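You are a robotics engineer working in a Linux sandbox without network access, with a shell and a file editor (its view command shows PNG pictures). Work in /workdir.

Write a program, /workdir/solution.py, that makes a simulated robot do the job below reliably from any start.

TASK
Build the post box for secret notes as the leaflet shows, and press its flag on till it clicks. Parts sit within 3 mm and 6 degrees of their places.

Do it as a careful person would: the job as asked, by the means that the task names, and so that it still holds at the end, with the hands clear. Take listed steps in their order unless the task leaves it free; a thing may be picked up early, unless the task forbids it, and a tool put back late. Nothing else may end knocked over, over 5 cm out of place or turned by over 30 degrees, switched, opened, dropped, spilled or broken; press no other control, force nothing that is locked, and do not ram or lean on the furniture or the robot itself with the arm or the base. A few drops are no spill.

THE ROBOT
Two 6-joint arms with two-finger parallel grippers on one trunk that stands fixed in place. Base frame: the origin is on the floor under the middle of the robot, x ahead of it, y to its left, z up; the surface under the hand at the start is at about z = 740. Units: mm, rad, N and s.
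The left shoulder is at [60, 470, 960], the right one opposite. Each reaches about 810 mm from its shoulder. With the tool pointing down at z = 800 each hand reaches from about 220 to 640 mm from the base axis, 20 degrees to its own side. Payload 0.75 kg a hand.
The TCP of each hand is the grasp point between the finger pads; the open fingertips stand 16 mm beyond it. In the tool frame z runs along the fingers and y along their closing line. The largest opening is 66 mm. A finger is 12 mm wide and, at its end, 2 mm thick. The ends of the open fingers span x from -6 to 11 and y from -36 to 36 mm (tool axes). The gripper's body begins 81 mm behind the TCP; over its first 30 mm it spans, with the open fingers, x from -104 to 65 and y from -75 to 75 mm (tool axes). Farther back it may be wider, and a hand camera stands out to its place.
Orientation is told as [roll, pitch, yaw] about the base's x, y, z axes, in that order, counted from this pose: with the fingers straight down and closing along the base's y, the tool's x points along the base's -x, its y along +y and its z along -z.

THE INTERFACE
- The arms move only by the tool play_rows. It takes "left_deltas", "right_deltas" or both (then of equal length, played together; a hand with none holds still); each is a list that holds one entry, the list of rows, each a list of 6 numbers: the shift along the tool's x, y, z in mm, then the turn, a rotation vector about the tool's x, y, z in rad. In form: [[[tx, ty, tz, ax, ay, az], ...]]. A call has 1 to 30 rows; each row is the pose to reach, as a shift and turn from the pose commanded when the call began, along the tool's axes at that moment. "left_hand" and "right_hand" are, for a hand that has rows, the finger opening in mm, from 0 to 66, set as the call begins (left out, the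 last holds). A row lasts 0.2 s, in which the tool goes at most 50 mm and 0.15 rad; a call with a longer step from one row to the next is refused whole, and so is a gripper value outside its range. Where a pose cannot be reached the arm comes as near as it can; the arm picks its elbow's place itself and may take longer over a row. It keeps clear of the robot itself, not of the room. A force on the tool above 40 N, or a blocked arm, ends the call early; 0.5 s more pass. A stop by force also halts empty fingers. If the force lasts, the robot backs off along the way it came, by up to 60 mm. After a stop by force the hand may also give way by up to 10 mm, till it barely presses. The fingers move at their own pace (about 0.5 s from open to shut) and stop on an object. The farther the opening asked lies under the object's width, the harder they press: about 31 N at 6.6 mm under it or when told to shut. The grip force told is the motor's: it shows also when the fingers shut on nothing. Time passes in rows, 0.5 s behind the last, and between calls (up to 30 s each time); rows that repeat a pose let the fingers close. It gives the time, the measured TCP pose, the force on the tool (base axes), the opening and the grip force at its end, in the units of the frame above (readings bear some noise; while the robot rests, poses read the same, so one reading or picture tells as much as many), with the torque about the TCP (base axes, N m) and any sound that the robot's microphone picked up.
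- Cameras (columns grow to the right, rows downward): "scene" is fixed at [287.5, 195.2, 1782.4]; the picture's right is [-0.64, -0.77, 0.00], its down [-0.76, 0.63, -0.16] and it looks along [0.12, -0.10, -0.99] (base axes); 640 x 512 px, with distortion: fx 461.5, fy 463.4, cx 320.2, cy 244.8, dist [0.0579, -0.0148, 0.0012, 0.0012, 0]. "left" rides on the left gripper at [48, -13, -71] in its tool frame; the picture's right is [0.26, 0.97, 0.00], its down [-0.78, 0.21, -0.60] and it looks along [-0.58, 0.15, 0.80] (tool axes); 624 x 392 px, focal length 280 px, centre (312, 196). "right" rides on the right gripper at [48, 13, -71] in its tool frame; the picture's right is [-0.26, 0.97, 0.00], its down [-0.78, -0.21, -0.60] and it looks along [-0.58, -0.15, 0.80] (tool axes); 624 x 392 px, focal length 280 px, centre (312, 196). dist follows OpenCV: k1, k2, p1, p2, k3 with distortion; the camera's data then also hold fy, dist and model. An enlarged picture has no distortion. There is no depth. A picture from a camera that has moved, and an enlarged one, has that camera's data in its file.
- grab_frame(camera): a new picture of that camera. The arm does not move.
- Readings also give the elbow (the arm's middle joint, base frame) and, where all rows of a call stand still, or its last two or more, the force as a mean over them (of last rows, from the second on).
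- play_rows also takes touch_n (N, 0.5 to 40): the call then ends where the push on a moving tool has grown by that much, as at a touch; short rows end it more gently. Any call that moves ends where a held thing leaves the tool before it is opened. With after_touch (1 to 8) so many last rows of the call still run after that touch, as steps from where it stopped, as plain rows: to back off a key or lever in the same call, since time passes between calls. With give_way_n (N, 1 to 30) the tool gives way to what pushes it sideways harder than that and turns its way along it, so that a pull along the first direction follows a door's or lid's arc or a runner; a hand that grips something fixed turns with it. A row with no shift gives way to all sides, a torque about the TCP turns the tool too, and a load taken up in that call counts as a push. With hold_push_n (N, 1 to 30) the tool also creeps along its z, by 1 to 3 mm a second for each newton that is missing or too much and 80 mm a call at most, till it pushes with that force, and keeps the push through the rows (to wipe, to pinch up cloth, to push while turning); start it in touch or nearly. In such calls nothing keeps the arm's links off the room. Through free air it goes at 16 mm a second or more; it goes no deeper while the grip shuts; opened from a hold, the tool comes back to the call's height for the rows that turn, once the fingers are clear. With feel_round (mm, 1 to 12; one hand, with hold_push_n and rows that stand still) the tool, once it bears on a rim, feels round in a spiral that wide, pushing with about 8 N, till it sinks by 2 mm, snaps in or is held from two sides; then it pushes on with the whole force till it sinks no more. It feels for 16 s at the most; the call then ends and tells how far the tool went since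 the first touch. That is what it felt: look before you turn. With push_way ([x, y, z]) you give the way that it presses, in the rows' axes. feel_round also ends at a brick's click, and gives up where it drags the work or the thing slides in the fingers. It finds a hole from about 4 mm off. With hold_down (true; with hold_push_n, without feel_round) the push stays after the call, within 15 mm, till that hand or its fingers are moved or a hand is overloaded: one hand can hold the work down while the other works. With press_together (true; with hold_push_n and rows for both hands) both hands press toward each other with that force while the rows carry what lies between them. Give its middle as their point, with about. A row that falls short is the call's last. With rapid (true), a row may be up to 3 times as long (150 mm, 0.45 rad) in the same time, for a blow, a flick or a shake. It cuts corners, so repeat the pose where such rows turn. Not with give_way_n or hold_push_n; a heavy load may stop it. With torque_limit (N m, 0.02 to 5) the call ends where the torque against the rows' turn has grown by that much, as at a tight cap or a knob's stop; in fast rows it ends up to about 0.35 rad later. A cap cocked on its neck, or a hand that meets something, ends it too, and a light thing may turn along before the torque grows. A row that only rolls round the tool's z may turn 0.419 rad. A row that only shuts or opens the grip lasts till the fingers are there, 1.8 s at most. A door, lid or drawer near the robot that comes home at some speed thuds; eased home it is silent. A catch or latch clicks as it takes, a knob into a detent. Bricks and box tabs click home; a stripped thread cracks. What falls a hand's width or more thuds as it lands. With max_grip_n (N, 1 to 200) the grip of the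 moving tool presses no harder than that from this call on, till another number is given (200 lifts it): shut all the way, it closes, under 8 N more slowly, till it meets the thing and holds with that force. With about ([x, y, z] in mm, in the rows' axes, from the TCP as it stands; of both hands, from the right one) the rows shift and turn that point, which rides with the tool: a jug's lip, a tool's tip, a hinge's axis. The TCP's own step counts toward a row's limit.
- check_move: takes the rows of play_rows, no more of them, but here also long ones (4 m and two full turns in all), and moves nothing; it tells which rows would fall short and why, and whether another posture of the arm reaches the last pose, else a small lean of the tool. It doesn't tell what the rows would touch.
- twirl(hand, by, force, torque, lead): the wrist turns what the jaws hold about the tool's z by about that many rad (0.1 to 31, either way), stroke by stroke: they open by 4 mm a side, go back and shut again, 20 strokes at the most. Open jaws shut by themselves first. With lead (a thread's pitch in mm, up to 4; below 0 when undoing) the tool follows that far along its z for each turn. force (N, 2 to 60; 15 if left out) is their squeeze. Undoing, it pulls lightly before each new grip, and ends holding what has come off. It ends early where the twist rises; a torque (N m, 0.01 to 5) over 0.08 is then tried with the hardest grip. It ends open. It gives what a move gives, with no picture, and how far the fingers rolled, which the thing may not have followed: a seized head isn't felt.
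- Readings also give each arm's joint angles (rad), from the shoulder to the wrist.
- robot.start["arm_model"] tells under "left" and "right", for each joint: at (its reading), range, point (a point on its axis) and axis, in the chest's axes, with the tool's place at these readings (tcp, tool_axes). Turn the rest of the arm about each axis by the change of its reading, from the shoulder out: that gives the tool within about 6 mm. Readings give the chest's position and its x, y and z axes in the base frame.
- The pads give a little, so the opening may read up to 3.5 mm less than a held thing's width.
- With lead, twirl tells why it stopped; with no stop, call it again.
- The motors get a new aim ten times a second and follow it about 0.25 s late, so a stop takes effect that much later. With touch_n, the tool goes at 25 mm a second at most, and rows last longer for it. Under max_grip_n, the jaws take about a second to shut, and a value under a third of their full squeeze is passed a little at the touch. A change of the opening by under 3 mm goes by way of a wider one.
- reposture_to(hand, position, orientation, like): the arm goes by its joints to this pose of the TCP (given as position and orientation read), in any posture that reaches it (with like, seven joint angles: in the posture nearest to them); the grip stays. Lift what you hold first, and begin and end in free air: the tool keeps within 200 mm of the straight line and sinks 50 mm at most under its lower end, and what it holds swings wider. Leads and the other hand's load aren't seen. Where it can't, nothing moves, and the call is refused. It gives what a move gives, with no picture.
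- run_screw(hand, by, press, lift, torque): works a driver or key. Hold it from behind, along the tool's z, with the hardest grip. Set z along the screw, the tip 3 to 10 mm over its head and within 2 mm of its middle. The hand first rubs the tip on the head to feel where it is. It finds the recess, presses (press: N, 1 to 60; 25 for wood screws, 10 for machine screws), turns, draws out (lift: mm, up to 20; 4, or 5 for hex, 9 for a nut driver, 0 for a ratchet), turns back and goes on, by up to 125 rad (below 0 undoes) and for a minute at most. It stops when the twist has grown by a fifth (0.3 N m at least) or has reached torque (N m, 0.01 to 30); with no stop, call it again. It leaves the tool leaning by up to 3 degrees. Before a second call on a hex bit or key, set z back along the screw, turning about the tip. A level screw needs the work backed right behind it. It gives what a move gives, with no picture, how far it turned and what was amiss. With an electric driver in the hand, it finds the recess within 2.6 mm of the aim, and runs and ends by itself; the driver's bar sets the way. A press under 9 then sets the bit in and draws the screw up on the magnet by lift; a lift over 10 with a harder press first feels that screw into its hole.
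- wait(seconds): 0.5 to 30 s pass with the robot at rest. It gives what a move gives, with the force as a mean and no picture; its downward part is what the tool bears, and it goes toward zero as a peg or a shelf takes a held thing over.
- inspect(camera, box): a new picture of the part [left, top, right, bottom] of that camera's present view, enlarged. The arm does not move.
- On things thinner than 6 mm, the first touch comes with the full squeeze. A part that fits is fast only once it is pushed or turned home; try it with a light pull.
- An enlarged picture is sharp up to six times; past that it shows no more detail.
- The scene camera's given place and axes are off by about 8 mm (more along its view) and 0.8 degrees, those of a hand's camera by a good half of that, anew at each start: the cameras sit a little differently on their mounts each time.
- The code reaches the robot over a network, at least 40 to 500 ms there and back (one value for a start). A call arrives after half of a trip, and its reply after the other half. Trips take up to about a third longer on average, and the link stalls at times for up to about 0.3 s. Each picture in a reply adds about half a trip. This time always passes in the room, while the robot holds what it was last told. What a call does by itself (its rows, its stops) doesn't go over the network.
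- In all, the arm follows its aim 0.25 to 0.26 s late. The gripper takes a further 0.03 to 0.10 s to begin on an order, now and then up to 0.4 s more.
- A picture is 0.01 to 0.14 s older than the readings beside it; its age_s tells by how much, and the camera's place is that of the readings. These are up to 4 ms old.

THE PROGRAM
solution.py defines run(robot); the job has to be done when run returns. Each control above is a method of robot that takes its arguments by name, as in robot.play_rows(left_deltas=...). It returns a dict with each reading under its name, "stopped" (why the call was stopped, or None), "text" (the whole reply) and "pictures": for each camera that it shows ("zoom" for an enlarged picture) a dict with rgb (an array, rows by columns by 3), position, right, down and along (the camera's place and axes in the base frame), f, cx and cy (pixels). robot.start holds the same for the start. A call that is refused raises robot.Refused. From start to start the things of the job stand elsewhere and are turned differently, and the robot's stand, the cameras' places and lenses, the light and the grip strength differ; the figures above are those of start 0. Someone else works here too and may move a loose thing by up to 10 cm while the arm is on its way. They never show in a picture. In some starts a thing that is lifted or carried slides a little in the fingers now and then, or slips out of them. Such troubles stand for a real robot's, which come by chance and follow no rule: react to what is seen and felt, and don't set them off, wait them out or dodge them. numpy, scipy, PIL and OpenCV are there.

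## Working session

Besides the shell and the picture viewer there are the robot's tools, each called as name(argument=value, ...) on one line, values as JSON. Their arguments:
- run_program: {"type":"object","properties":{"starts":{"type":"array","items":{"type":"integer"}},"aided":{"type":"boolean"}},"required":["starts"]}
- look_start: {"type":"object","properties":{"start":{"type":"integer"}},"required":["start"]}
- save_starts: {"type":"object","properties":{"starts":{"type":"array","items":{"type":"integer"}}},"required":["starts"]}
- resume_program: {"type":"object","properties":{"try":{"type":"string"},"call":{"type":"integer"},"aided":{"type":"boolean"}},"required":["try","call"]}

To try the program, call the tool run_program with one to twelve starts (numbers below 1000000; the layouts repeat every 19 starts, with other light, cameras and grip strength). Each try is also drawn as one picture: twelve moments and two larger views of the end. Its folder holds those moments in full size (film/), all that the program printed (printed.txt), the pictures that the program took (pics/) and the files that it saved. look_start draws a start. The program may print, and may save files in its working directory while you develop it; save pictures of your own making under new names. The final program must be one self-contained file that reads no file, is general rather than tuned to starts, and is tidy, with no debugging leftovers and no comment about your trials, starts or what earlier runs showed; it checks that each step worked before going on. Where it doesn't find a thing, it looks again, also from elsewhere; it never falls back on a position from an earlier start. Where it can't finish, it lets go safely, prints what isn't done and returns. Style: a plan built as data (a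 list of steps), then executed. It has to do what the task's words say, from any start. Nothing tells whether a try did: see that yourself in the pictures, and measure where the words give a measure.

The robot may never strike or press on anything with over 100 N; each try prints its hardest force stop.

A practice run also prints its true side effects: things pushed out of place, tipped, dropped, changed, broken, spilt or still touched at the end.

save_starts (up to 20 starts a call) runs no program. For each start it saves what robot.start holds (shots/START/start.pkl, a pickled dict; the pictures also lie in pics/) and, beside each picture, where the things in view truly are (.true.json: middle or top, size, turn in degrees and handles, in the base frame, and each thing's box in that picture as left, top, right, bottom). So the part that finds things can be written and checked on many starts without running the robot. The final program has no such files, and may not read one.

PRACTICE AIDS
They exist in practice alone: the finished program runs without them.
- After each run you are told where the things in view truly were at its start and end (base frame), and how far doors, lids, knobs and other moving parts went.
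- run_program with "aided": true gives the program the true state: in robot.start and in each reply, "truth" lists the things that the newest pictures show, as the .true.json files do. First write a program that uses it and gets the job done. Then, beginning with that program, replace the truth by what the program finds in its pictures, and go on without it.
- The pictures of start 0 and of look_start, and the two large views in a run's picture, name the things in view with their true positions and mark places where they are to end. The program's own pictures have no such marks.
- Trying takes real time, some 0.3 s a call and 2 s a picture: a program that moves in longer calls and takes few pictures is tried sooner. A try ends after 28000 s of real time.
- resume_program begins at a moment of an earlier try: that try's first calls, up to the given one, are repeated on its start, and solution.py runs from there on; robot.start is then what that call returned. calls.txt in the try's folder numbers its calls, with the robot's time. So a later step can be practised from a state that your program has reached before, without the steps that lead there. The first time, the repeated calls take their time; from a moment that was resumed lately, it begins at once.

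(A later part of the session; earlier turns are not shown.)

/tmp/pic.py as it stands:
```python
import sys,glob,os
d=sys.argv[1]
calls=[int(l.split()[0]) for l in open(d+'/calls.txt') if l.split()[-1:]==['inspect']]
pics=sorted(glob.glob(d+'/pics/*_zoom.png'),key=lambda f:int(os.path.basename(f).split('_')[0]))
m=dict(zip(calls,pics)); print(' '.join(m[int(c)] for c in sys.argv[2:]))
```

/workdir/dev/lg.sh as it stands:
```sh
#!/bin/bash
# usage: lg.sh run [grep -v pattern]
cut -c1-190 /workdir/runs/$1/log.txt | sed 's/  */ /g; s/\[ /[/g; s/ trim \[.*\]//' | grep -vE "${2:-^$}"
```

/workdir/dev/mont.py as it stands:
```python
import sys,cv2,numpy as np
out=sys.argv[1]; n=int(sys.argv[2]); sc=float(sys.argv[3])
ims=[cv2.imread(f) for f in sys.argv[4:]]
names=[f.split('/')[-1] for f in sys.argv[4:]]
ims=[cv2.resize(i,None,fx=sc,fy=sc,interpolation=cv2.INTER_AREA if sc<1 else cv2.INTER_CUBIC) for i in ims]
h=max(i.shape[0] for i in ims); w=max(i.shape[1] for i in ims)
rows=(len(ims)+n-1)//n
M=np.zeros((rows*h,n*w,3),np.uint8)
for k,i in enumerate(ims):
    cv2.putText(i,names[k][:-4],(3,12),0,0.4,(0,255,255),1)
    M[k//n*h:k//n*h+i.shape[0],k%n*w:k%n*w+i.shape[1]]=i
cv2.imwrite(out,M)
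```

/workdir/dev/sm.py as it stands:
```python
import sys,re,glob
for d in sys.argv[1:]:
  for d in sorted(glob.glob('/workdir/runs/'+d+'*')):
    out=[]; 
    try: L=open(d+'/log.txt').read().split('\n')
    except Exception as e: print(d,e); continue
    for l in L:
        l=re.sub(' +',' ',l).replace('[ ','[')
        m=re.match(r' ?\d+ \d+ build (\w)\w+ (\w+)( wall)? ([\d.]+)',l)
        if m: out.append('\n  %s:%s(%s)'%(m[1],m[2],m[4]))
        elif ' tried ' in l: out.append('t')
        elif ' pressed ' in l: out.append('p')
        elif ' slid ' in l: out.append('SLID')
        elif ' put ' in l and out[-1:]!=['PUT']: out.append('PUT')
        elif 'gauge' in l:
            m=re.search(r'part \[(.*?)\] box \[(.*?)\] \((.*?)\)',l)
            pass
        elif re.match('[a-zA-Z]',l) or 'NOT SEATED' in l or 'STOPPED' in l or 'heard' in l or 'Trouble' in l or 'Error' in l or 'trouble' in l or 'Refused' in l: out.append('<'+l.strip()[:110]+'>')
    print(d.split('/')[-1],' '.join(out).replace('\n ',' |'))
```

```bash
cd /workdir; sed -i "s/if m and m\[3\] not in.*/pass/" dev/sm.py; python dev/sm.py 043_ | sed 's/ the / /g' | cut -c1-900
```

```text
043_start166 SLID  | r:post(1.18) t t t t  | r:post(0.32) t p SLID  | l:post(0.28) t  | l:post(0.02) t  | r:yellow(1.46) t  | r:blue(0.51) t  | r:blue(0.05) t  | r:red(0.04) t  | l:roof(0.28) t PUT  | r:flag(1.5) t <call 559 play_rows heard: snap> <The post box is built.> <real time 1511 cpu 207>
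043_start167 SLID  | r:post(0.09) t  | r:post(0.57) t SLID  | l:post(0.4) t  | l:post(0.02) t  | r:yellow(0.07) t  | r:blue(0.98) t <slide first blue wall in at a side: blue wall doesn't sit right>  | l:blue(0.19) t t t t <slide first blue wall in at a side: can't make out blue wall at box> SLID  | l:blue(1.22) t SLID  | r:blue(0.17) t <slide second blue wall in at other side: blue wall doesn't sit right>  | r:blue(0.28) <slide second blue wall in at other side: blue wall is not where it was>  | r:blue(0.15) <slide second blue wall in at other side: blue wall is not where it was>  | r:blue(0.56) <slide second blue wall in at other side: blue wall is not where it was>  | r:blue(0.62) <slide second blue wall in at other side: blue wall is not where it was>  | r:blue(0.49) <slide second blue wall in at other side: blue wall is not where it was>  | r:blue(0.28) <slide second blue wall in at 
043_start168 SLID  | l:post(0.06) t  | l:post(0.97) t  | l:post(0.51) t  | l:post(0.02) t t  | r:yellow(0.02) t t  | r:blue(0.3) t  | r:blue(0.02) t  | r:red(0.03) t  | l:roof(0.24) t  | l:flag(1.65) t <call 488 play_rows heard: snap> <The post box is built.> <real time 1505 cpu 203>
043_start169 PUT SLID  | l:post(0.41) t t  | l:post(0.11) t  | l:post(0.02) t  | l:post(0.02) t  | r:yellow(0.02) t  | r:blue(0.4) t  | r:blue(0.02) t  | r:red(0.75) t  | l:roof(0.02) t  | r:flag(0.87) t <call 509 play_rows heard: snap> <The post box is built.> <real time 1405 cpu 191>
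043_start170  | l:post(0.02) t  | l:post(0.02) t t  | l:post(0.02) t t  | l:post(0.02) t PUT SLID  | r:yellow(0.04) t  | l:blue(0.28) t  | r:blue(0.06) t  | l:red(0.32) t  | l:roof(0.02) t  | l:flag(0.9) t t <call 506 play_rows heard: snap> <The post box is built.> <real time 1536 cpu 197>
043_start171 PUT SLID  | r:post(1.83) t SLID  | l:post(0.32) t  | l:post(0.06) t t  | l:post(0.02) t t p p  | r:yellow(0.06) t  | r:blue(0.74) t  | r:blue(0.05) t  | r:red(1.04) t t  | l:roof(0.02) t  | l:flag(1.13) t <call 567 play_rows heard: snap> <The post box is built.> <real time 1645 cpu 203>
043_start172  | r:post(0.74) t t t  | l:post(0.37) t SLID  | l:post(0.11) t t t t  | l:post(0.02) t  | r:yellow(0.31) t  | r:blue(0.77) t  | r:blue(0.02) t  | r:red(0.02) t  | l:roof(0.02) t PUT  | l:flag(0.57) t <call 534 play_rows heard: snap> <The post box is built.> <real time 1583 cpu 200>
043_start173 SLID  | r:post(0.46) t  | r:post(0.44) t SLID  | l:post(0.12) t t  | l:post(0.02) t  | r:yellow(0.49) t t  | r:blue(0.35) t <slide first blue wall in at a side: blue wall doesn't sit right>  | l:blue(0.1) t  | r:blue(0.02) t  | r:red(0.02) t  | l:roof(0.02) t PUT  | l:flag(0.19) t <call 577 play_rows heard: snap> <The post box is built.> <real time 1768 cpu 223>
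043_start174 PUT SLID  | r:post(0.07) t t  | r:post(0.48) t  | l:post(0.03) t t t SLID  | l:post(0.39) t p  | r:yellow(0.45) t  | r:blue(1.15) t  | r:blue(0.03) t  | r:red(0.03) t  | l:roof(0.02) t  | r:flag(1.08) t <call 561 play_rows heard: snap> <The post box is built.> <real time 1665 cpu 246>
043_start175 SLID  | l:post(0.1) t t  | l:post(0.02) t  | l:post(0.02) t  | l:post(0.02) t  | r:yellow(0.1) t  | r:blue(0.32) t  | r:blue(0.12) t  | l:red(0.33) t  | l:roof(0.02) t t t t t t t t t PUT  | l:flag(0.17) t <call 603 play_rows heard: snap> <The post box is built.> <real time 1843 cpu 262>
043_start176 PUT  | l:post(0.7) t  | l:post(0.23) t  | l:post(0.05) t p SLID PUT  | l:post(2.0) t t t t t t t t t t t t t t t <stand fourth post in base: post won't go in> SLID PUT <stand fourth post in base: no way to bring post to its seat> PUT <stand fourth post in base: no way to bring post to its seat> PUT <stand fourth post in base: no way to bring post to its seat> PUT <stand fourth post in base: no way to bring post to its seat> SLID SLID  | l:post(1.71) t SLID  | r:yellow(0.58) t  | r:blue(1.49) t  | r:blue(0.28) t t  | r:red(0.08) t  | l:roof(0.89) t  | r:flag(1.33) t <call 942 play_rows heard: snap> <The post box is built.> <real time 2514 cpu 351>
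043_start177 PUT SLID  | r:post(0.03) t  | r:post(0.81) t SLID  | l:post(0.33) t  | l:post(0.02) t t  | r:yellow(0.22) t  | r:blue(0.91) t t  | r:blue(0.02) t  | r:red(0.02) t  | l:roof(0.02) t  | r:flag(0.69) t <call 638 play_rows heard: snap> <The post box is built.> <real time 1974 cpu 357>
```

```bash
cd /workdir; dev/lg.sh 043_start176 "sink|sight|pennant|gauge|clutter|edge" | awk '$1>=215 || $1+0==0' | head -90 | cut -c1-150
```

```text
 219 487 l tried [0.66 0.03 9.59 -0.81 -0.65 0.26] F [-0.5 0.8 7.5] w 19.2 9.8
 221 487 l pressed [0.47 -0.13 9.36 -0.78 -0.63 0.33] F [-0.5 0.8 7.5] w 19.2 9.6
 228 502 v056 examine 0.92 0.86 0.88 [-0.09 0.04 0.23] [0.2 0.17 0.12]
 228 502 slide left [483.84 54.02 1.19] [433.88 -8.44 1.79] [42. 42. 68.] 0.32
 232 514 v057 spot 0.87 0.77 [484.06 54.08 740.29] 0.1
 235 521 l down [0.24 0.62 -0.63 0.15 -0.12 0.05] F [-0.4 0.2 1.6] w 36.1
 236 522 l closed [-0.28 0.26 -1.85 0.09 -0.02 0.09] F [0.8 0.4 4.5] w 19.4
 241 540 l slid [3.96 1.47 2.61 -0.11 -0.31 0.2 ] F [1.1 3.8 6.1] w 19.3
 245 546 v058 spot 0.86 0.78 [438.79 -5.42 740.38] 1.4
 247 558 v059 spot 0.82 0.82 [529.65 234.43 739.92] -0.1
 252 565 l down [-0.2 -0.23 -0.15 -0.07 0.03 -0.19] F [-1.9 1. 0.2] w 35.7
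 253 566 l closed [0.03 0.19 0.14 -0.07 0.09 -0.14] F [-2. 1.6 0.6] w 18.9
 260 587 l put [449.63 260.57 811.76] F [0.3 0.1 0.8] w 18.9
 261 589 l put [449.99 260.74 808.96] F [0.3 -1.2 0.8] w 18.9
 262 591 l put [449.19 261.21 805.23] F [-0.3 -0.6 1. ] w 18.9
 263 592 l put [448.7 261.59 802.93] F [0.2 0. 1. ] w 18.9
 264 594 l put [448.98 261.49 801.63] F [-1.5 0. 5.6] w 18.9
 269 606 v060 spot 0.91 0.91 [449.38 260.21 740.47] 0.6
 269 606 build left post 2.0 [449.38 260.21 740. ] [-42. -42. 6.] [0. 0. 76.] 29.0
 272 615 v061 spot 0.72 0.72 [449.13 262.7 738.93] 3.7
 275 621 l down [-0.52 0.79 -0.76 -0.02 0.23 -0.17] F [-0.3 -0.3 1.8] w 36.0
 276 622 l closed [-0.71 1.8 -1.28 0.28 0.23 0.02] F [-0.7 0.3 2.2] w 19.2
 292 663 l ready [0.18 0.3 22.99 -0.24 0.72 -1.01] F [-1. 1. 0.4] w 19.2
 299 679 l tried [-0.65 -0.78 13.44 -0.23 0.64 -0.44] F [-3.5 3.1 5.4] w 19.1 13.6
 306 692 l ready [-0.43 0.71 23.46 -0.12 0.08 -0.23] F [-0.1 -0.3 1.7] w 19.1
 313 706 l tried [-0.64 -0.8 13.82 -0.49 -0.44 0.43] F [-2.6 2.6 4.9] w 19.1 14.0
 319 716 l ready [-0.44 1.26 23.86 -0.25 -0.44 -0.22] F [-0.5 0.1 1.2] w 19.1
 326 732 l tried [-0.12 -0.08 12.74 -0.66 -0.75 -0.31] F [-2.1 2.7 5.2] w 19.1 13.0
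 332 742 l ready [0.52 0.16 23.81 -0.51 -0.95 -0.1 ] F [-1.5 1. 1.3] w 19.1
 338 755 l tried [0.08 -0.06 13.46 -0.43 -2.17 -0.31] F [-2.1 3.3 4.5] w 19.1 13.9
 345 768 l ready [0.2 0.69 22.83 -0.01 0.01 0.08] F [-0.4 -0.8 1.4] w 19.1
 352 782 l tried [-3.08 -2.59 14.15 -0.79 1.3 0.96] F [-0.4 0.8 5.2] w 19.1 14.5
 358 792 l ready [0.11 -0.37 21.76 -0.57 0.52 -0.22] F [0.4 0.6 0.9] w 19.1
 364 804 l tried [0.12 -0.27 12.99 -0.35 0.25 -0.05] F [-3.6 3.6 4.3] w 19.1 13.1
 370 815 l ready [2.09 1.56 20.65 -0.03 -0.47 -0.18] F [-3.2 3.1 1.2] w 19.1
 377 829 l tried [-0.1 -0.31 12.86 -0.57 0.41 0.09] F [-3.5 3.8 5.3] w 19.1 13.0
 383 838 l ready [1.02 0.21 20.49 -0.26 -0.56 0.75] F [-0.2 -0.6 -0.2] w 19.1
 390 852 l tried [-2.64 -1.41 14.14 -1.05 0.45 1.53] F [-1.4 2. 4.5] w 19.1 14.4
 398 868 l ready [-0.33 -0.11 23.07 -0.21 0.07 -1.04] F [0.4 -0.9 1.7] w 19.1
 404 880 l tried [-0.3 -0.6 13.42 0.27 -0.23 0.91] F [-2.3 2.4 5.6] w 19.1 13.5
 411 894 l ready [-1.89 -0.19 24.75 -0.08 0.57 -0.8 ] F [1.1 0. 0.6] w 19.1
 417 907 l tried [0.22 -0.2 12.95 0.43 -0.19 0.04] F [-5. 5.4 5.5] w 19.1 13.1
 424 920 l ready [-0.31 0.58 23.71 -0.41 0.32 -0.27] F [0.8 -1. 1.6] w 19.1
 430 932 l tried [-0.38 -0.1 13.44 -0.31 0.33 -0.13] F [-1.2 2.6 3.7] w 19.1 13.6
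 436 944 l ready [2.79 0.69 17.58 -0.36 -0.95 0.45] F [-4.3 5.2 -0.4] w 19.1
 442 956 l tried [0.21 -0.45 13.18 -0.73 -1.28 -0.2 ] F [-2.4 2.7 6. ] w 19.1 13.5
 449 971 l ready [-0.36 0.43 23.07 0.15 0.12 -0.39] F [-1.4 1.3 1.4] w 19.1
 456 985 l tried [0.16 -0.33 12.99 0.3 0.21 -0.04] F [-5.2 4.8 6.4] w 19.1 13.1
 462 996 l ready [0.36 -0.22 20.82 0.21 0.18 0.02] F [-0.4 -1.4 1.4] w 19.1
 469 1008 l tried [0.17 -0.35 13.03 0.18 -0.03 0.24] F [-0.9 2.1 4.7] w 19.1 13.1
 475 1020 l ready [1.02 0.67 21.11 0.41 -0.07 -0.21] F [-2.4 0.9 1.3] w 19.1
 481 1032 l tried [0.21 -0.14 12.99 0.4 -0.13 1.28] F [-2.2 2.8 5.1] w 19.1 13.1
stand the fourth post in the base: the post won't go in
 491 1061 slide right [439.47 -7.43 1.81] [414.51 -19.9 1.62] [-42. 42. 68.] 0.32
 493 1073 v098 spot 0.88 0.82 [437.52 -7.44 738.72] -0.0
 499 1081 r down [-0.18 -0.42 -1.04 0.1 0.18 -0.17] F [-2. -2.8 0.4] w 35.8
 500 1083 r closed [-0.28 -0.41 -0.95 0.1 0.18 -0.16] F [-0.6 -3.7 -0.6] w 19.1
 503 1091 r slid [5.58 -3.68 -0.24 0.03 -0.13 -0.78] F [4.8 -0.2 1.6] w 19.1
 507 1097 v099 spot 0.86 0.79 [422.08 -25.22 738.9 ] -1.9
 514 1127 l put [469.48 319.45 823.28] F [0.9 -0.5 2.1] w 19.1
 515 1129 l put [468.76 319.75 819.82] F [-0.1 0. 0.9] w 19.1
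 516 1131 l put [468.69 319.96 816.35] F [-1.7 -0.2 2.1] w 19.1
 517 1133 l put [469.39 320.14 814.75] F [-0.1 0.1 1.9] w 19.1
 518 1134 l put [469.73 319.85 813.39] F [-0.5 1. 4.6] w 19.1
 522 1145 v100 spot 0.94 0.94 [469.61 319.95 740.55] 0.5
stand the fourth post in the base: no way to bring the post to its seat
 531 1163 v107 spot 0.91 0.91 [469.93 321.29 740.07] -0.3
 538 1171 l down [-0.54 0.37 -1.6 -0. 0.31 0.32] F [1.8 0.1 -1.7] w 35.5
 539 1173 l closed [-1.18 0.04 -1.48 -0.15 0.52 0.47] F [1.9 -0.2 -0.2] w 19.3
 545 1190 l put [468.82 320.35 809.75] F [-0.3 0.6 1. ] w 19.3
 546 1192 l put [468.31 319.81 807.14] F [0.5 -0.2 1.2] w 19.3
 547 1194 l put [468.5 319.88 805.53] F [-0.4 1. 1.4] w 19.3
 548 1196 l put [468.5 319.95 802.42] F [0.2 0.1 1.6] w 19.3
 549 1198 l put [468.57 319.64 800.32] F [-0.5 0.7 3.4] w 19.3
 550 1199 l put [468.77 319.53 800.23] F [-3.3 0.9 8.8] w 19.3
 554 1210 v108 spot 0.84 0.84 [470.09 318.03 740.49] -0.3
stand the fourth post in the base: no way to bring the post to its seat
 563 1227 v115 spot 0.89 0.89 [469.44 318.84 740.77] 0.9
 566 1232 l down [-0.37 0.54 0.09 0.09 0.01 -0.14] F [1.5 0. 0.3] w 36.1
 567 1234 l closed [-0.38 0.63 -0.1 0.1 0.02 -0.13] F [0.4 -0.8 5.5] w 19.0
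 572 1247 l put [468.46 321.14 810.23] F [0. 0.5 1.1] w 19.0
 573 1249 l put [469.06 320.51 808.33] F [0.2 0.3 1.8] w 19.0
 574 1251 l put [468.98 320.68 805.69] F [-0.3 -0.2 0.6] w 19.0
 575 1252 l put [468.86 320.58 803.1 ] F [0.4 0.4 0.8] w 19.0
 576 1254 l put [469.27 320.45 802.78] F [-1.5 1.2 6.8] w 19.0
 580 1266 v116 spot 0.88 0.88 [469.64 319.82 740.76] 0.6
stand the fourth post in the base: no way to bring the post to its seat
 589 1284 v123 spot 0.85 0.85 [470.18 320.04 740. ] 0.6
 596 1292 l down [0.77 0.06 -1.46 0.17 -0.24 -0.23] F [2.5 0.5 -1.3] w 35.9
 597 1293 l closed [-0.7 0.35 -1.22 0.35 0.15 -0.21] F [-1.2 0.8 -0.1] w 19.4
```

```bash
cd /workdir; dev/lg.sh 043_start175 "sink|sight|pennant|gauge|clutter|edge" | grep -A26 "build left roof" | cut -c1-150
```

```text
 408 1079 build left roof 0.02 [522.84 344.59 740. ] [0. 0. 90.] [0. 0. 34.] 10.0
 412 1102 v070 spot 0.80 0.8 [521.35 345.15 740.43] 0.0
 416 1110 l down [-0.38 -0.25 0.67 0.25 0.27 -0.33] F [1.4 -0.5 -0.7] w 39.7
 417 1111 l closed [-0.71 -0.23 0.56 0.14 0.32 -0.19] F [3.1 -1.3 0.2] w 20.9
 429 1144 l ready [0.41 0.24 13.44 0.14 -0.11 0.26] F [0.7 0. 1.3] w 20.9
 436 1159 l tried [2.12 0.45 4.37 0.1 -1.84 -0.75] F [0.4 -0.5 4. ] w 21.0 5.7
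 442 1172 l ready [0.23 -0.19 15.87 -0.12 -2.3 -0.33] F [0.3 0.1 0.1] w 21.0
 449 1188 l tried [0.59 -0.11 3.43 0.09 -2.41 -0.1 ] F [-0.5 -0.1 3.5] w 21.0 5.1
 456 1204 l ready [0.72 0.37 14.95 0.38 -0.21 0.39] F [0.6 0.1 1.3] w 20.9
 463 1220 l tried [2.67 0.75 4.3 0.28 -2.03 -0.94] F [0.2 1. 2.7] w 21.0 5.9
 469 1233 l ready [0.47 -0.25 14.64 -0.07 -2.64 -0.59] F [0.7 -0.2 -0.1] w 21.0
 476 1250 l tried [-0.13 1.91 4.16 1.2 -2.52 -0.21] F [0.4 -0.9 2.9] w 20.9 6.7
 483 1265 l ready [-0.17 -0.77 14.04 -0.2 1.2 0.15] F [-1.7 0.4 1. ] w 20.9
 490 1281 l tried [2.32 0.97 5. -0.1 -0.59 -0.51] F [1.6 0.3 2.8] w 20.9 5.5
 496 1293 l ready [0.77 -0.7 15.54 -0.32 -0.99 -0.36] F [0.5 -0.2 -0.2] w 20.9
 503 1311 l tried [1.52 0.37 4.04 -0.34 -1.91 -0.58] F [0.6 -0.2 4.2] w 20.9 5.6
 510 1327 l ready [0.58 -1.09 14.78 0.04 -0.53 -0.48] F [-0.2 0. 1.3] w 20.9
 517 1342 l tried [-0.75 0.73 3.82 1.21 -1.34 0.32] F [0.9 -1.2 1.3] w 20.9 5.6
 523 1356 l ready [0.52 -1.45 14.33 0.33 -0.5 -0.07] F [-0.6 -0.4 0.3] w 20.9
 530 1372 l tried [5.11 4.13 4.04 2.51 -5.11 1.39] F [2.3 -2. 7.4] w 21.0 9.2
 537 1390 l ready [0.24 0.63 15.51 -0.62 1.71 -1.69] F [0.5 0.2 0.1] w 21.0
 544 1407 l tried [0.49 0.36 1.83 -0.43 1.33 -0.35] F [0.7 -0.6 1.3] w 21.0 3.0
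 549 1418 v090 examine 0.83 0.8 0.81 [0.69 -0.18 0.02] [-0.16 -0.09 -1.11]
 552 1431 v091 spot 0.69 0.69 [518.92 8.28 740.36] -1.9
 556 1439 l down [-0.16 -0.64 -0.27 -0.11 -0.02 -0.12] F [-4.9 4.9 1.2] w 34.0
 557 1441 l closed [0.53 0.41 -0.87 0.17 -0.02 0.04] F [-3.7 4.8 1.6] w 16.7
 564 1468 l put [425.09 219.2 769.79] F [0. 0.2 2.1] w 16.7
```

```bash
cd /workdir; python dev/mont.py /tmp/m.png 2 1.5 $(python /tmp/pic.py runs/043_start176 416 417 455 456); dev/lg.sh 043_start176 "sight" | awk '$1>=404 && $1<=417' | cut -c1-150
```

```text
 404 880 v080 gauge part [0.77, 0.76] box [0.84, 0.88] ([0.86, 0.72, 0.82, 0.76, 0.79], 5.0, np.float64(0.7)) base [439.14 -6.9 739.31] 104.32
 404 880 l tried [-0.3 -0.6 13.42 0.27 -0.23 0.91] F [-2.3 2.4 5.6] w 19.1 13.5
 408 892 l sink [1.29 1.28 25.09 0.06 -0.3 -0.26] F [-2.7 2. 0.8] w 19.1
 409 894 l sink [-1.52 -0.56 25.05 -0.26 0.46 0.13] F [1.1 0. 0.6] w 19.1
 411 894 v081 gauge part [0.87, 0.8] box [0.8, 0.89] ([0.93, 0.89, 0.73, 0.77, 0.85], 5.0, np.float64(0.8)) base [439.28 -6.71 739.47] 104.43
 411 894 l ready [-1.89 -0.19 24.75 -0.08 0.57 -0.8 ] F [1.1 0. 0.6] w 19.1
 412 899 l sink [-0.7 -1.29 21.05 -0.15 0.31 -0.57] F [1. -0.4 1.1] w 19.1
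 413 902 l sink [1.37 -0.42 15.34 0.4 -0.24 0.15] F [-0.9 1.7 1. ] w 19.1
 414 904 l sink [0.21 0.29 13.03 0.64 -0.01 0.25] F [-1.2 2.2 1.9] w 19.1
 415 907 l sink [-0.22 -0.1 12.61 0.53 0.1 0.11] F [-5. 5.4 5.5] w 19.1
 417 907 v082 gauge part [0.83, 0.71] box [0.84, 0.9] ([0.81, 0.73, 0.8, 0.68, 0.64], 5.0, np.float64(0.7)) base [439.28 -6.94 739.15] 104.45
 417 907 l tried [0.22 -0.2 12.95 0.43 -0.19 0.04] F [-5. 5.4 5.5] w 19.1 13.1
```

View /tmp/m.png

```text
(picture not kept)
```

```bash
cd /workdir; cat dev/src/50_plan.py; cat dev/src/20_shapes.py
```

```text
# ---------------------------------------------------------------- where parts go and how they are held

WALLS = ("yellow wall", "blue wall", "red wall")
FOUR_WAYS = [pose(rotation=spin(k * QUARTER)) for k in range(4)]
POST_TOP = SOCKET_FLOOR + POST_HEIGHT
ROOF_SEAT = pose((0, 0, POST_TOP - PLUG_HEIGHT))
WALL_SEAT = pose((-SOCKET_PLACE, 0, BASE_TOP))

# The seats on the base, whose front is its -x side. Each is a list of the poses that are equally good.
SEATS = {
    "post": [[way @ pose((-SOCKET_PLACE, -SOCKET_PLACE, SOCKET_FLOOR))] for way in FOUR_WAYS],
    "yellow wall": [[FOUR_WAYS[2] @ WALL_SEAT @ way for way in FOUR_WAYS[::2]]],
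    "blue wall": [[side @ WALL_SEAT @ way for way in FOUR_WAYS[::2]] for side in FOUR_WAYS[1::2]],
    "red wall": [[WALL_SEAT]],
    "roof": [[ROOF_SEAT @ way for way in FOUR_WAYS]],
    "flag": [[ROOF_SEAT @ pose((0, 0, KNOB_TOP + 1), spin(-QUARTER))]]}
# How far a part sinks from where it first enters its seat.
DEPTH = {"post": BASE_TOP - SOCKET_FLOOR, "roof": PLUG_HEIGHT, "flag": PEG_TOP - KNOB_TOP - 1,
         **dict.fromkeys(WALLS, POST_TOP - BASE_TOP)}
FOOT = {"post": (10, 10), "roof": (39, 39), "flag": (3, 3), **dict.fromkeys(WALLS, (2, 33))}  # half of what enters
HOVER = 22.0  # the slow descent begins this far above the entry
HANDY, OUT_OF_REACH = 1.5, 6.0  # costs: up to the first all is easy, from the second on it can't be done
STANDOFF = 70.0  # the hand looks at a part from this far before it grips


class Grasp:
    """A way to hold a part: the tool's frame on it, the opening before and while it holds, and a cost.
    The pads pinch the place with a spot that lies bite mm beyond the TCP."""

    def __init__(self, place, bite, azimuth, tilt, opening, width, cost=0.0):
        self.pinch = pose(place, spin(azimuth) @ pitch(-tilt) @ DOWNWARD)
        self.frame = self.pinch @ pose((0, 0, -bite))
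        self.opening, self.width = opening, width
        self.cost = cost + (2.2 * (tilt - 0.1)) ** 2 * (1 if tilt > 0 else 2)

    def at(self, frame):
        """This grasp with the tool's frame on the part as it was measured."""
        result = copy.copy(self)
        result.frame = frame
        return result

    def through(self, seat):
        """This grasp of a seated part as a grasp of the base."""
        result = copy.copy(self)
        result.pinch, result.frame, result.cost = seat @ self.pinch, seat @ self.frame, self.cost + 0.3
        return result


def grasps_of(kind):
    tilts = np.arange(-3, 6) * 0.17
    if kind == "post":
        return [Grasp((0, 0, height), 0, k * QUARTER, tilt, 36, 20, 0.2 * (height > 70))
                for height in (62, 76) for k in range(4) for tilt in tilts]
    if kind in WALLS:
        base = upright(0, 0, 0)
        posts = [Body("post", base @ seat) for seat, in SEATS["post"]]
        grasps = [Grasp((0, along, WALL_HEIGHT - down), 2, side * QUARTER, tilt, 18, 4, abs(along) / 25 + (14 - down) / 8)
                  for along in (0, -7, 7, -14, 14) for down in (14, 9) for side in (-1, 1) for tilt in tilts]
        return [grasp for grasp in grasps if clearance(base @ WALL_SEAT @ grasp.frame, grasp.opening, posts) > 4.5]
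    if kind == "roof":
        return [Grasp((0, 0, KNOB_TOP - 7), 7, k * np.pi / 8, tilt, 40, 22) for k in range(16) for tilt in tilts[2:]]
    if kind == "flag":
        return [Grasp((0, 0, height), 10, k * np.pi / 8, tilt, 34, 18, (height - 11.5) / 10)
                for height in (11.5, 13.5) for k in range(16) for tilt in tilts[2:]]
    rim = (62 + SOCKET_PLACE + SOCKET_HALF) / 2
    return [Grasp(spin(k * QUARTER) @ (rim, along + 1.5 * side, BASE_TOP - 4), 12, (k + side) * QUARTER, tilt, 20, 10)
            for k in range(4) for along in (-SOCKET_PLACE, SOCKET_PLACE) for side in (-1, 1) for tilt in tilts[2:6]]


GRASPS = {kind: grasps_of(kind) for kind in [*SEATS, "base"]}
# How a part may lie on the table, and the grasps with which it is stood up again.
LYING = {"post": [pose((-45, 0, 10), pitch(QUARTER)) @ way for way in FOUR_WAYS],
         "flag": [pose((-25, 0, 9), pitch(QUARTER) @ spin(roll)) for roll in (-0.35, np.pi + 0.35)], "roof": []}
RIGHTING = {"post": [Grasp((0, 0, height), 14, k * QUARTER, side * tilt, opening, 20, abs(height - 62) / 40 + 9 - opening / 4)
                     for height in (14, 45, 62, 76) for k in range(4) for side in (-1, 1) for opening in (36, 27)
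                     for tilt in (0.9, 1.05, 1.2, 1.35, QUARTER)],
            "flag": [Grasp((0, 0, 11), 14, k * np.pi / 8, tilt, 34, 18)
                     for k in range(16) for tilt in (0.8, 0.87, QUARTER)]}
END_FOR_END = pose((0, 0, POST_HEIGHT), np.array([[0, 1, 0], [1, 0, 0], [0, 0, -1.0]]))  # leaves a post as it is
WORKSITE = np.array([330.0, 0.0])  # where both arms work best


def drawn_back(frame, distance):
    return frame @ pose((0, 0, -distance))


def strain(distance):
    """The cost of working with the wrist this far from the shoulder, where the arm grows unsteady."""
    return np.where(distance < REACH - 4, (np.maximum(distance - 520, 0) / 60) ** 2, np.inf)


def room(frame, grasp, bodies):
    """Whether the hand has room to come to this frame, or to leave it, along its fingers."""
    return all(clearance(drawn_back(frame, back), grasp.opening, bodies) > 2.5 for back in (0, 25))


def can_take(arm, frame, grasp, others):
    """Whether the arm can grip a part that lies at this frame."""
    tool = frame @ grasp.frame
    return tool[2, 2] < -0.5 and abs(tool[2, 1]) < 0.6 and arm.reaches(tool, 2) and arm.reaches(drawn_back(tool, STANDOFF)) \
        and room(tool, grasp, others)


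def takings(arms, part, others):
    """The arms and grasps with which a part can be picked up where it is."""
    grasps = RIGHTING.get(part.kind, []) if tilt_of(part.frame) > 0.6 else GRASPS[part.kind]
    return [(arm, grasp) for arm in arms for grasp in grasps if can_take(arm, part.frame, grasp, others)
            and hand_shape(grasp.width + 1).distance(apply(inv(grasp.frame), part.shape.sparse)).min() > 0]


def pennant_cost(arm, grasp):
    """The cost of holding the flag so that the hand's camera can't tell well where its pennant points."""
    x, y, _ = apply(grasp.frame, arm.mount[:3, 3])
    return min(2 * abs(abs(math.atan2(x, y)) - 0.6), 1.2)


def seating_cost(arm, grasp, kind, target, others):
    """The cost of bringing a part, held this way, down into the target pose; infinite if it can't be done."""
    tool = target @ grasp.frame
    high = shifted(tool, UP * (DEPTH[kind] + HOVER / 2))
    if not (arm.reaches(tool, 4) and arm.reaches(high, 4) and room(tool, grasp, others)):
        return np.inf
    return grasp.cost + float(strain(norm(arm.wrist(high)))) + (pennant_cost(arm, grasp) if kind == "flag" else 0)


def reach_costs(places, ways):
    """The least cost of a task on the base, with that at each of the places (x, y, yaw).
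    The ways to do it are given as (arm, cost, tool frame on the base)."""
    cosine, sine, best = np.cos(places[:, 2]), np.sin(places[:, 2]), np.full(len(places), 50.0)
    wrists = {(arm, *np.round((frame[:3, 3] - HAND * frame[:3, 2]) / 6) * 6): cost
              for arm, cost, frame in sorted(ways, key=lambda way: -way[1])}
    for (arm, x, y, z), cost in wrists.items():
        distance = np.sqrt((places[:, 0] + cosine * x - sine * y - arm.shoulder[0]) ** 2
                           + (places[:, 1] + sine * x + cosine * y - arm.shoulder[1]) ** 2
                           + (TABLE + z - arm.shoulder[2]) ** 2)
        best = np.minimum(best, cost + np.minimum(strain(distance), OUT_OF_REACH + np.abs(distance - REACH) / 15))
    return best


def footprint(body):
    """Points round a thing's outline on the table."""
    return np.unique(np.round(apply(body.frame, body.shape.sparse)[:, :2] / 4), axis=0) * 4


def gaps(places, half, points):
    """How near the points come to a square of this half width at each of the places (x, y, yaw)."""
    x, y = points[:, 0] - places[..., :1], points[:, 1] - places[..., 1:2]
    cosine, sine = np.cos(places[..., 2:]), np.sin(places[..., 2:])
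    along, across = np.abs(cosine * x + sine * y) - half, np.abs(cosine * y - sine * x) - half
    outside = np.hypot(np.maximum(along, 0), np.maximum(across, 0))
    return (outside + np.minimum(np.maximum(along, across), 0)).min(-1, initial=1000.0)

# ---------------------------------------------------------------- the parts

# Dull is what white and yellow become in deep shade; painted is red, blue or yellow.
WOOD, RED, BLUE, YELLOW, WHITE, GREEN, DULL, PAINTED = range(8)
ON_EDGE = np.array([[0, 0, 1.0], [1, 0, 0], [0, 1, 0]])  # stands a drawn outline up in the y-z plane


class Shape:
    """Sample points on a part's edges, and the boxes that fill it."""

    def __init__(self, colour):
        self.colour = colour
        self.samples, self.boxes, self.edges = [], [], 0

    def edge(self, start, end, face_a, face_b, radius=0.0, colour=None):
        """An edge between two faces; with no faces, one flank of a cylinder."""
        start, end = np.array(start, float), np.array(end, float)
        length = norm(end - start)
        margin = min(1.5 / length, 0.35)
        for share in np.linspace(margin, 1 - margin, int(np.clip(length / 3, 2, 20))):
            self.samples.append(np.r_[start + (end - start) * share, (end - start) / length, face_a, face_b,
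                                      radius, self.colour if colour is None else colour, self.edges])
        self.edges += 1

    def prism(self, outline, low, high, radius=0.0, axes=np.eye(3), ends=(-1, 1), sides=True):
        corners = np.c_[np.array(outline, float), np.zeros(len(outline))]
        along = unit(np.roll(corners, -1, 0) - corners)
        outward = np.cross(along, UP)
        for i, j in zip(range(len(corners)), np.roll(range(len(corners)), -1)):
            edges = [(corners[i] + UP * z, corners[j] + UP * z, UP * end, outward[i])
                     for end, z in ((-1, low), (1, high)) if end in ends]
            if sides and np.cross(along[i], along[j])[2] > 0:
                edges.append((corners[j] + UP * low, corners[j] + UP * high, outward[i], outward[j]))
            for edge in edges:
                self.edge(*(np.array(edge) @ axes.T), radius)

    def cylinder(self, size, low, high, radius, ends=(-1, 1), colour=None):
        colour = self.colour if colour is None else colour
        count = 28 if size > 5 else 12
        for end in ends:
            for i in range(count):
                out = turn(UP * 2 * np.pi * i / count)[:, 0]
                self.samples.append(np.r_[out * size + UP * (high if end > 0 else low), np.cross(UP, out),
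                                          UP * end, out, radius, colour, self.edges + 4 * i // count])
            self.edges += 4
        for flank in (-size, size):
            self.edge(UP * low, UP * high, 0 * UP, 0 * UP, flank, colour)
        for x, y in ((0.92, 0.38), (0.71, 0.71), (0.38, 0.92)):
            self.box((-x * size, -y * size, low), (x * size, y * size, high))

    def box(self, low, high):
        self.boxes.append((low, high))

    def finish(self):
        table = np.array(self.samples)
        self.points, self.tangents, self.face_a, self.face_b = (table[:, i:i + 3] for i in (0, 3, 6, 9))
        self.radii, self.colours, self.edge_of = table[:, 12], table[:, 13].astype(int), table[:, 14].astype(int)
        self.boxes = np.array(self.boxes, float).reshape(-1, 2, 3)
        low, high = self.points.min(0), self.points.max(0)
        self.corners = grid(*zip(low, high))
        self.middle, self.radius = (low + high) / 2, norm(high - low) / 2
        self.sparse = self.points[np.unique(np.round(self.points / 7), axis=0, return_index=True)[1]]
        return self

    def outline(self, eye):
        """The edge points as seen from the eye: place, whether it shows, whether
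        it is a silhouette, and the direction away from the part."""
        sight = unit(eye - self.points)
        a, b = (self.face_a * sight).sum(1), (self.face_b * sight).sum(1)
        flank = ~self.face_a.any(1)
        bisector = self.face_a + self.face_b
        away = unit(np.cross(self.tangents, sight))
        away *= np.sign(np.where(flank, self.radii, (away * bisector).sum(1)))[:, None]
        silhouette = flank | (a * b < 0)
        core = self.points - bisector * (self.radii / (1 + (self.face_a * self.face_b).sum(1)))[:, None]
        points = core + np.abs(self.radii)[:, None] * np.where(silhouette[:, None], away, unit(bisector))
        shows = (flank | (np.maximum(a, b) > 0.08)) & ~self.hides(points, eye, -0.45)
        return points, shows, silhouette, away

    def hides(self, points, eye, margin):
        """Which of the points this shape covers from the eye."""
        rays = (eye - points)[:, None]
        rays = np.where(np.abs(rays) < 1e-9, 1e-9, rays)
        near = (self.boxes[:, 0] - margin - points[:, None]) / rays
        far = (self.boxes[:, 1] + margin - points[:, None]) / rays
        enter, leave = np.minimum(near, far).max(2), np.maximum(near, far).min(2)
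        return ((enter < leave) & (leave * norm(rays, axis=2) > 1.5) & (leave < 1)).any(1)

    def distance(self, points):
        """How far each point is from the solid."""
        beyond = np.maximum(self.boxes[:, 0] - points[:, None], points[:, None] - self.boxes[:, 1])
        return norm(np.maximum(beyond, 0), axis=2).min(1)


# Each part's origin is the middle of its underside.
BASE_TOP, SOCKET_FLOOR, SOCKET_PLACE, SOCKET_HALF = 20.0, 6.0, 42.0, 10.3
POST_HEIGHT, WALL_HEIGHT, PLUG_HEIGHT, KNOB_TOP, PEG_TOP = 90.0, 75.0, 6.0, 41.0, 50.0
PENNANT_OUTLINE = [(2, 38.9), (26, 47.6), (2, 56.3)]
RACK_SEATS = [pose((x, 0, 6)) for x in (-57, -19, 19, 57)]


def base_shape():
    shape = Shape(WOOD)
    shape.prism(rectangle(62, 62), 0, BASE_TOP)
    inner, outer = SOCKET_PLACE - SOCKET_HALF, SOCKET_PLACE + SOCKET_HALF
    for x, y in rectangle(SOCKET_PLACE, SOCKET_PLACE):
        shape.prism(rectangle(SOCKET_HALF, SOCKET_HALF, x, y)[::-1], SOCKET_FLOOR, BASE_TOP, ends=(1,), sides=False)
    for low, high in ((-62, -outer), (-inner, inner), (outer, 62)):
        shape.box((low, -62, 0), (high, 62, BASE_TOP))
        shape.box((-62, low, 0), (62, high, BASE_TOP))
    return shape.finish()


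def post_shape():
    """A post with its grooves facing +x and +y."""
    shape, g = Shape(WOOD), 2.3
    shape.prism([(-10, -10), (10, -10), (10, -g), (5, -g), (5, g), (10, g), (10, 10), (g, 10), (g, 5), (-g, 5),
                 (-g, 10), (-10, 10)], 0, POST_HEIGHT, 0.9)
    for low, high in (((-10, -10), (10, -g)), ((-10, -10), (-g, 10)), ((-10, -10), (5, 5)), ((g, g), (10, 10))):
        shape.box((*low, 0), (*high, POST_HEIGHT))
    return shape.finish()


def wall_shape(colour):
    """A wall in the y-z plane."""
    shape, w, h, c = Shape(colour), 36.5, WALL_HEIGHT, 3.0
    shape.prism([(c - w, 0), (w - c, 0), (w, c), (w, h - c), (w - c, h), (c - w, h), (-w, h - c), (-w, c)],
                -2, 2, 0.2, ON_EDGE, sides=False)
    shape.box((-2, -w, c), (2, w, h - c))
    shape.box((-2, c - w, 0), (2, w - c, h))
    return shape.finish()


def rack_shape():
    shape = Shape(WHITE)
    shape.prism(rectangle(75, 48), 0, 18)
    shape.box((-75, -48, 0), (75, 48, 18))
    return shape.finish()


def roof_shape():
    shape, a, b = Shape(RED), 39.0, 31.0
    shape.prism(rectangle(58, 58), PLUG_HEIGHT, PLUG_HEIGHT + 4, 0.8)
    shape.box((-58, -58, PLUG_HEIGHT), (58, 58, PLUG_HEIGHT + 4))
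    for half, top in ((45, 14), (32, 18), (18, 22)):
        shape.box((-half, -half, PLUG_HEIGHT), (half, half, top))
    shape.box((-a, -b, 0), (a, b, PLUG_HEIGHT))
    shape.box((-b, -a, 0), (b, a, PLUG_HEIGHT))
    shape.cylinder(11, 24, KNOB_TOP, 0.8, colour=WOOD)
    shape.cylinder(3, KNOB_TOP, PEG_TOP, 1.0, ends=(1,), colour=WOOD)
    return shape.finish()


def flag_shape():
    """The flag with its pennant toward +y."""
    shape = Shape(DULL)
    shape.cylinder(9, 0, 16, 0.8)
    shape.cylinder(2, 16, 58, 0, ends=())
    shape.prism(PENNANT_OUTLINE, -0.4, 0.4, 0, ON_EDGE, sides=False)
    shape.box((-0.5, 0, 44), (0.5, 14, 52))
    return shape.finish()


def block_shape(boxes):
    """A shape that only takes up room."""
    shape = Shape(DULL)
    shape.boxes = np.array(boxes, float)
    shape.points = shape.sparse = shape.corners = np.vstack([grid(*zip(low, high)) for low, high in shape.boxes])
    shape.middle = shape.points.mean(0)
    shape.radius = norm(shape.points - shape.middle, axis=1).max()
    return shape


@functools.cache
def hand_shape(opening):
    """The boxes that hold the gripper, in tool axes."""
    boxes = [((-28, -77, -111), (28, 77, -72)), ((25, -30, -98), (68, 30, -60)),
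             ((-106, -30, -150), (-25, 30, -84)), ((-36, -40, -240), (36, 40, -111))]
    for low, high, back, front, thick in (
            (12, 17, -4, 7.5, 3.5), (7, 12, -6, 9, 6), (-3, 7, -9, 12, 10), (-15, -3, -12, 15, 15),
            (-30, -15, -17, 19, 21), (-42, -30, -23, 24, 27), (-81, -42, -28, 28, 34)):
        boxes += [((back, opening / 2, low), (front, opening / 2 + thick, high)),
                  ((back, -opening / 2 - thick, low), (front, -opening / 2, high))]
    return block_shape(boxes)


SHAPES = {"base": base_shape(), "post": post_shape(), "rack": rack_shape(), "roof": roof_shape(),
          "flag": flag_shape(), "red wall": wall_shape(RED), "blue wall": wall_shape(BLUE),
          "yellow wall": wall_shape(YELLOW), "wall": wall_shape(PAINTED)}


class Body:
    """Something with a pose in the base frame: a part or a camera."""

    def __init__(self, kind, frame, shape=None):
        self.kind, self.frame = kind, frame
        self.shape = shape or SHAPES.get(kind)
        self.holder, self.seat = None, None  # the base or rack that it sits in, and its pose on that
        self.seen, self.home = False, False  # home: it has been seen to sit right in the box

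    @property
    def position(self):
        return self.frame[:3, 3]

    @property
    def middle(self):
        return apply(self.frame, self.shape.middle)

    @property
    def corners(self):
        return apply(self.frame, self.shape.corners)

    @property
    def fallen(self):
        """Whether a part that nothing holds doesn't stand upright on the table."""
        return tilt_of(self.frame) > 0.1 or self.position[2] > TABLE + 4.5

    def overlaps(self, others):
        """Whether it would take up the same room as one of the others."""
        core = apply(self.frame, self.shape.middle + 0.6 * (self.shape.sparse - self.shape.middle))
        return any((other.shape.distance(apply(inv(other.frame), core)) == 0).mean() > 0.25 for other in others)

    def hides(self, points, eye, margin):
        back = inv(self.frame)
        return self.shape.hides(apply(back, points), apply(back, eye), margin)


class Poses:
    """The frames that some bodies have now, to go back to."""

    def __init__(self, *bodies):
        self.frames = {body: body.frame for body in bodies}

    def restore(self):
        for body, frame in self.frames.items():
            body.frame = frame


PLATFORM = Body("platform", np.eye(4), block_shape([((-200, -700, TABLE), (195, 700, TABLE + 95))]))
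```

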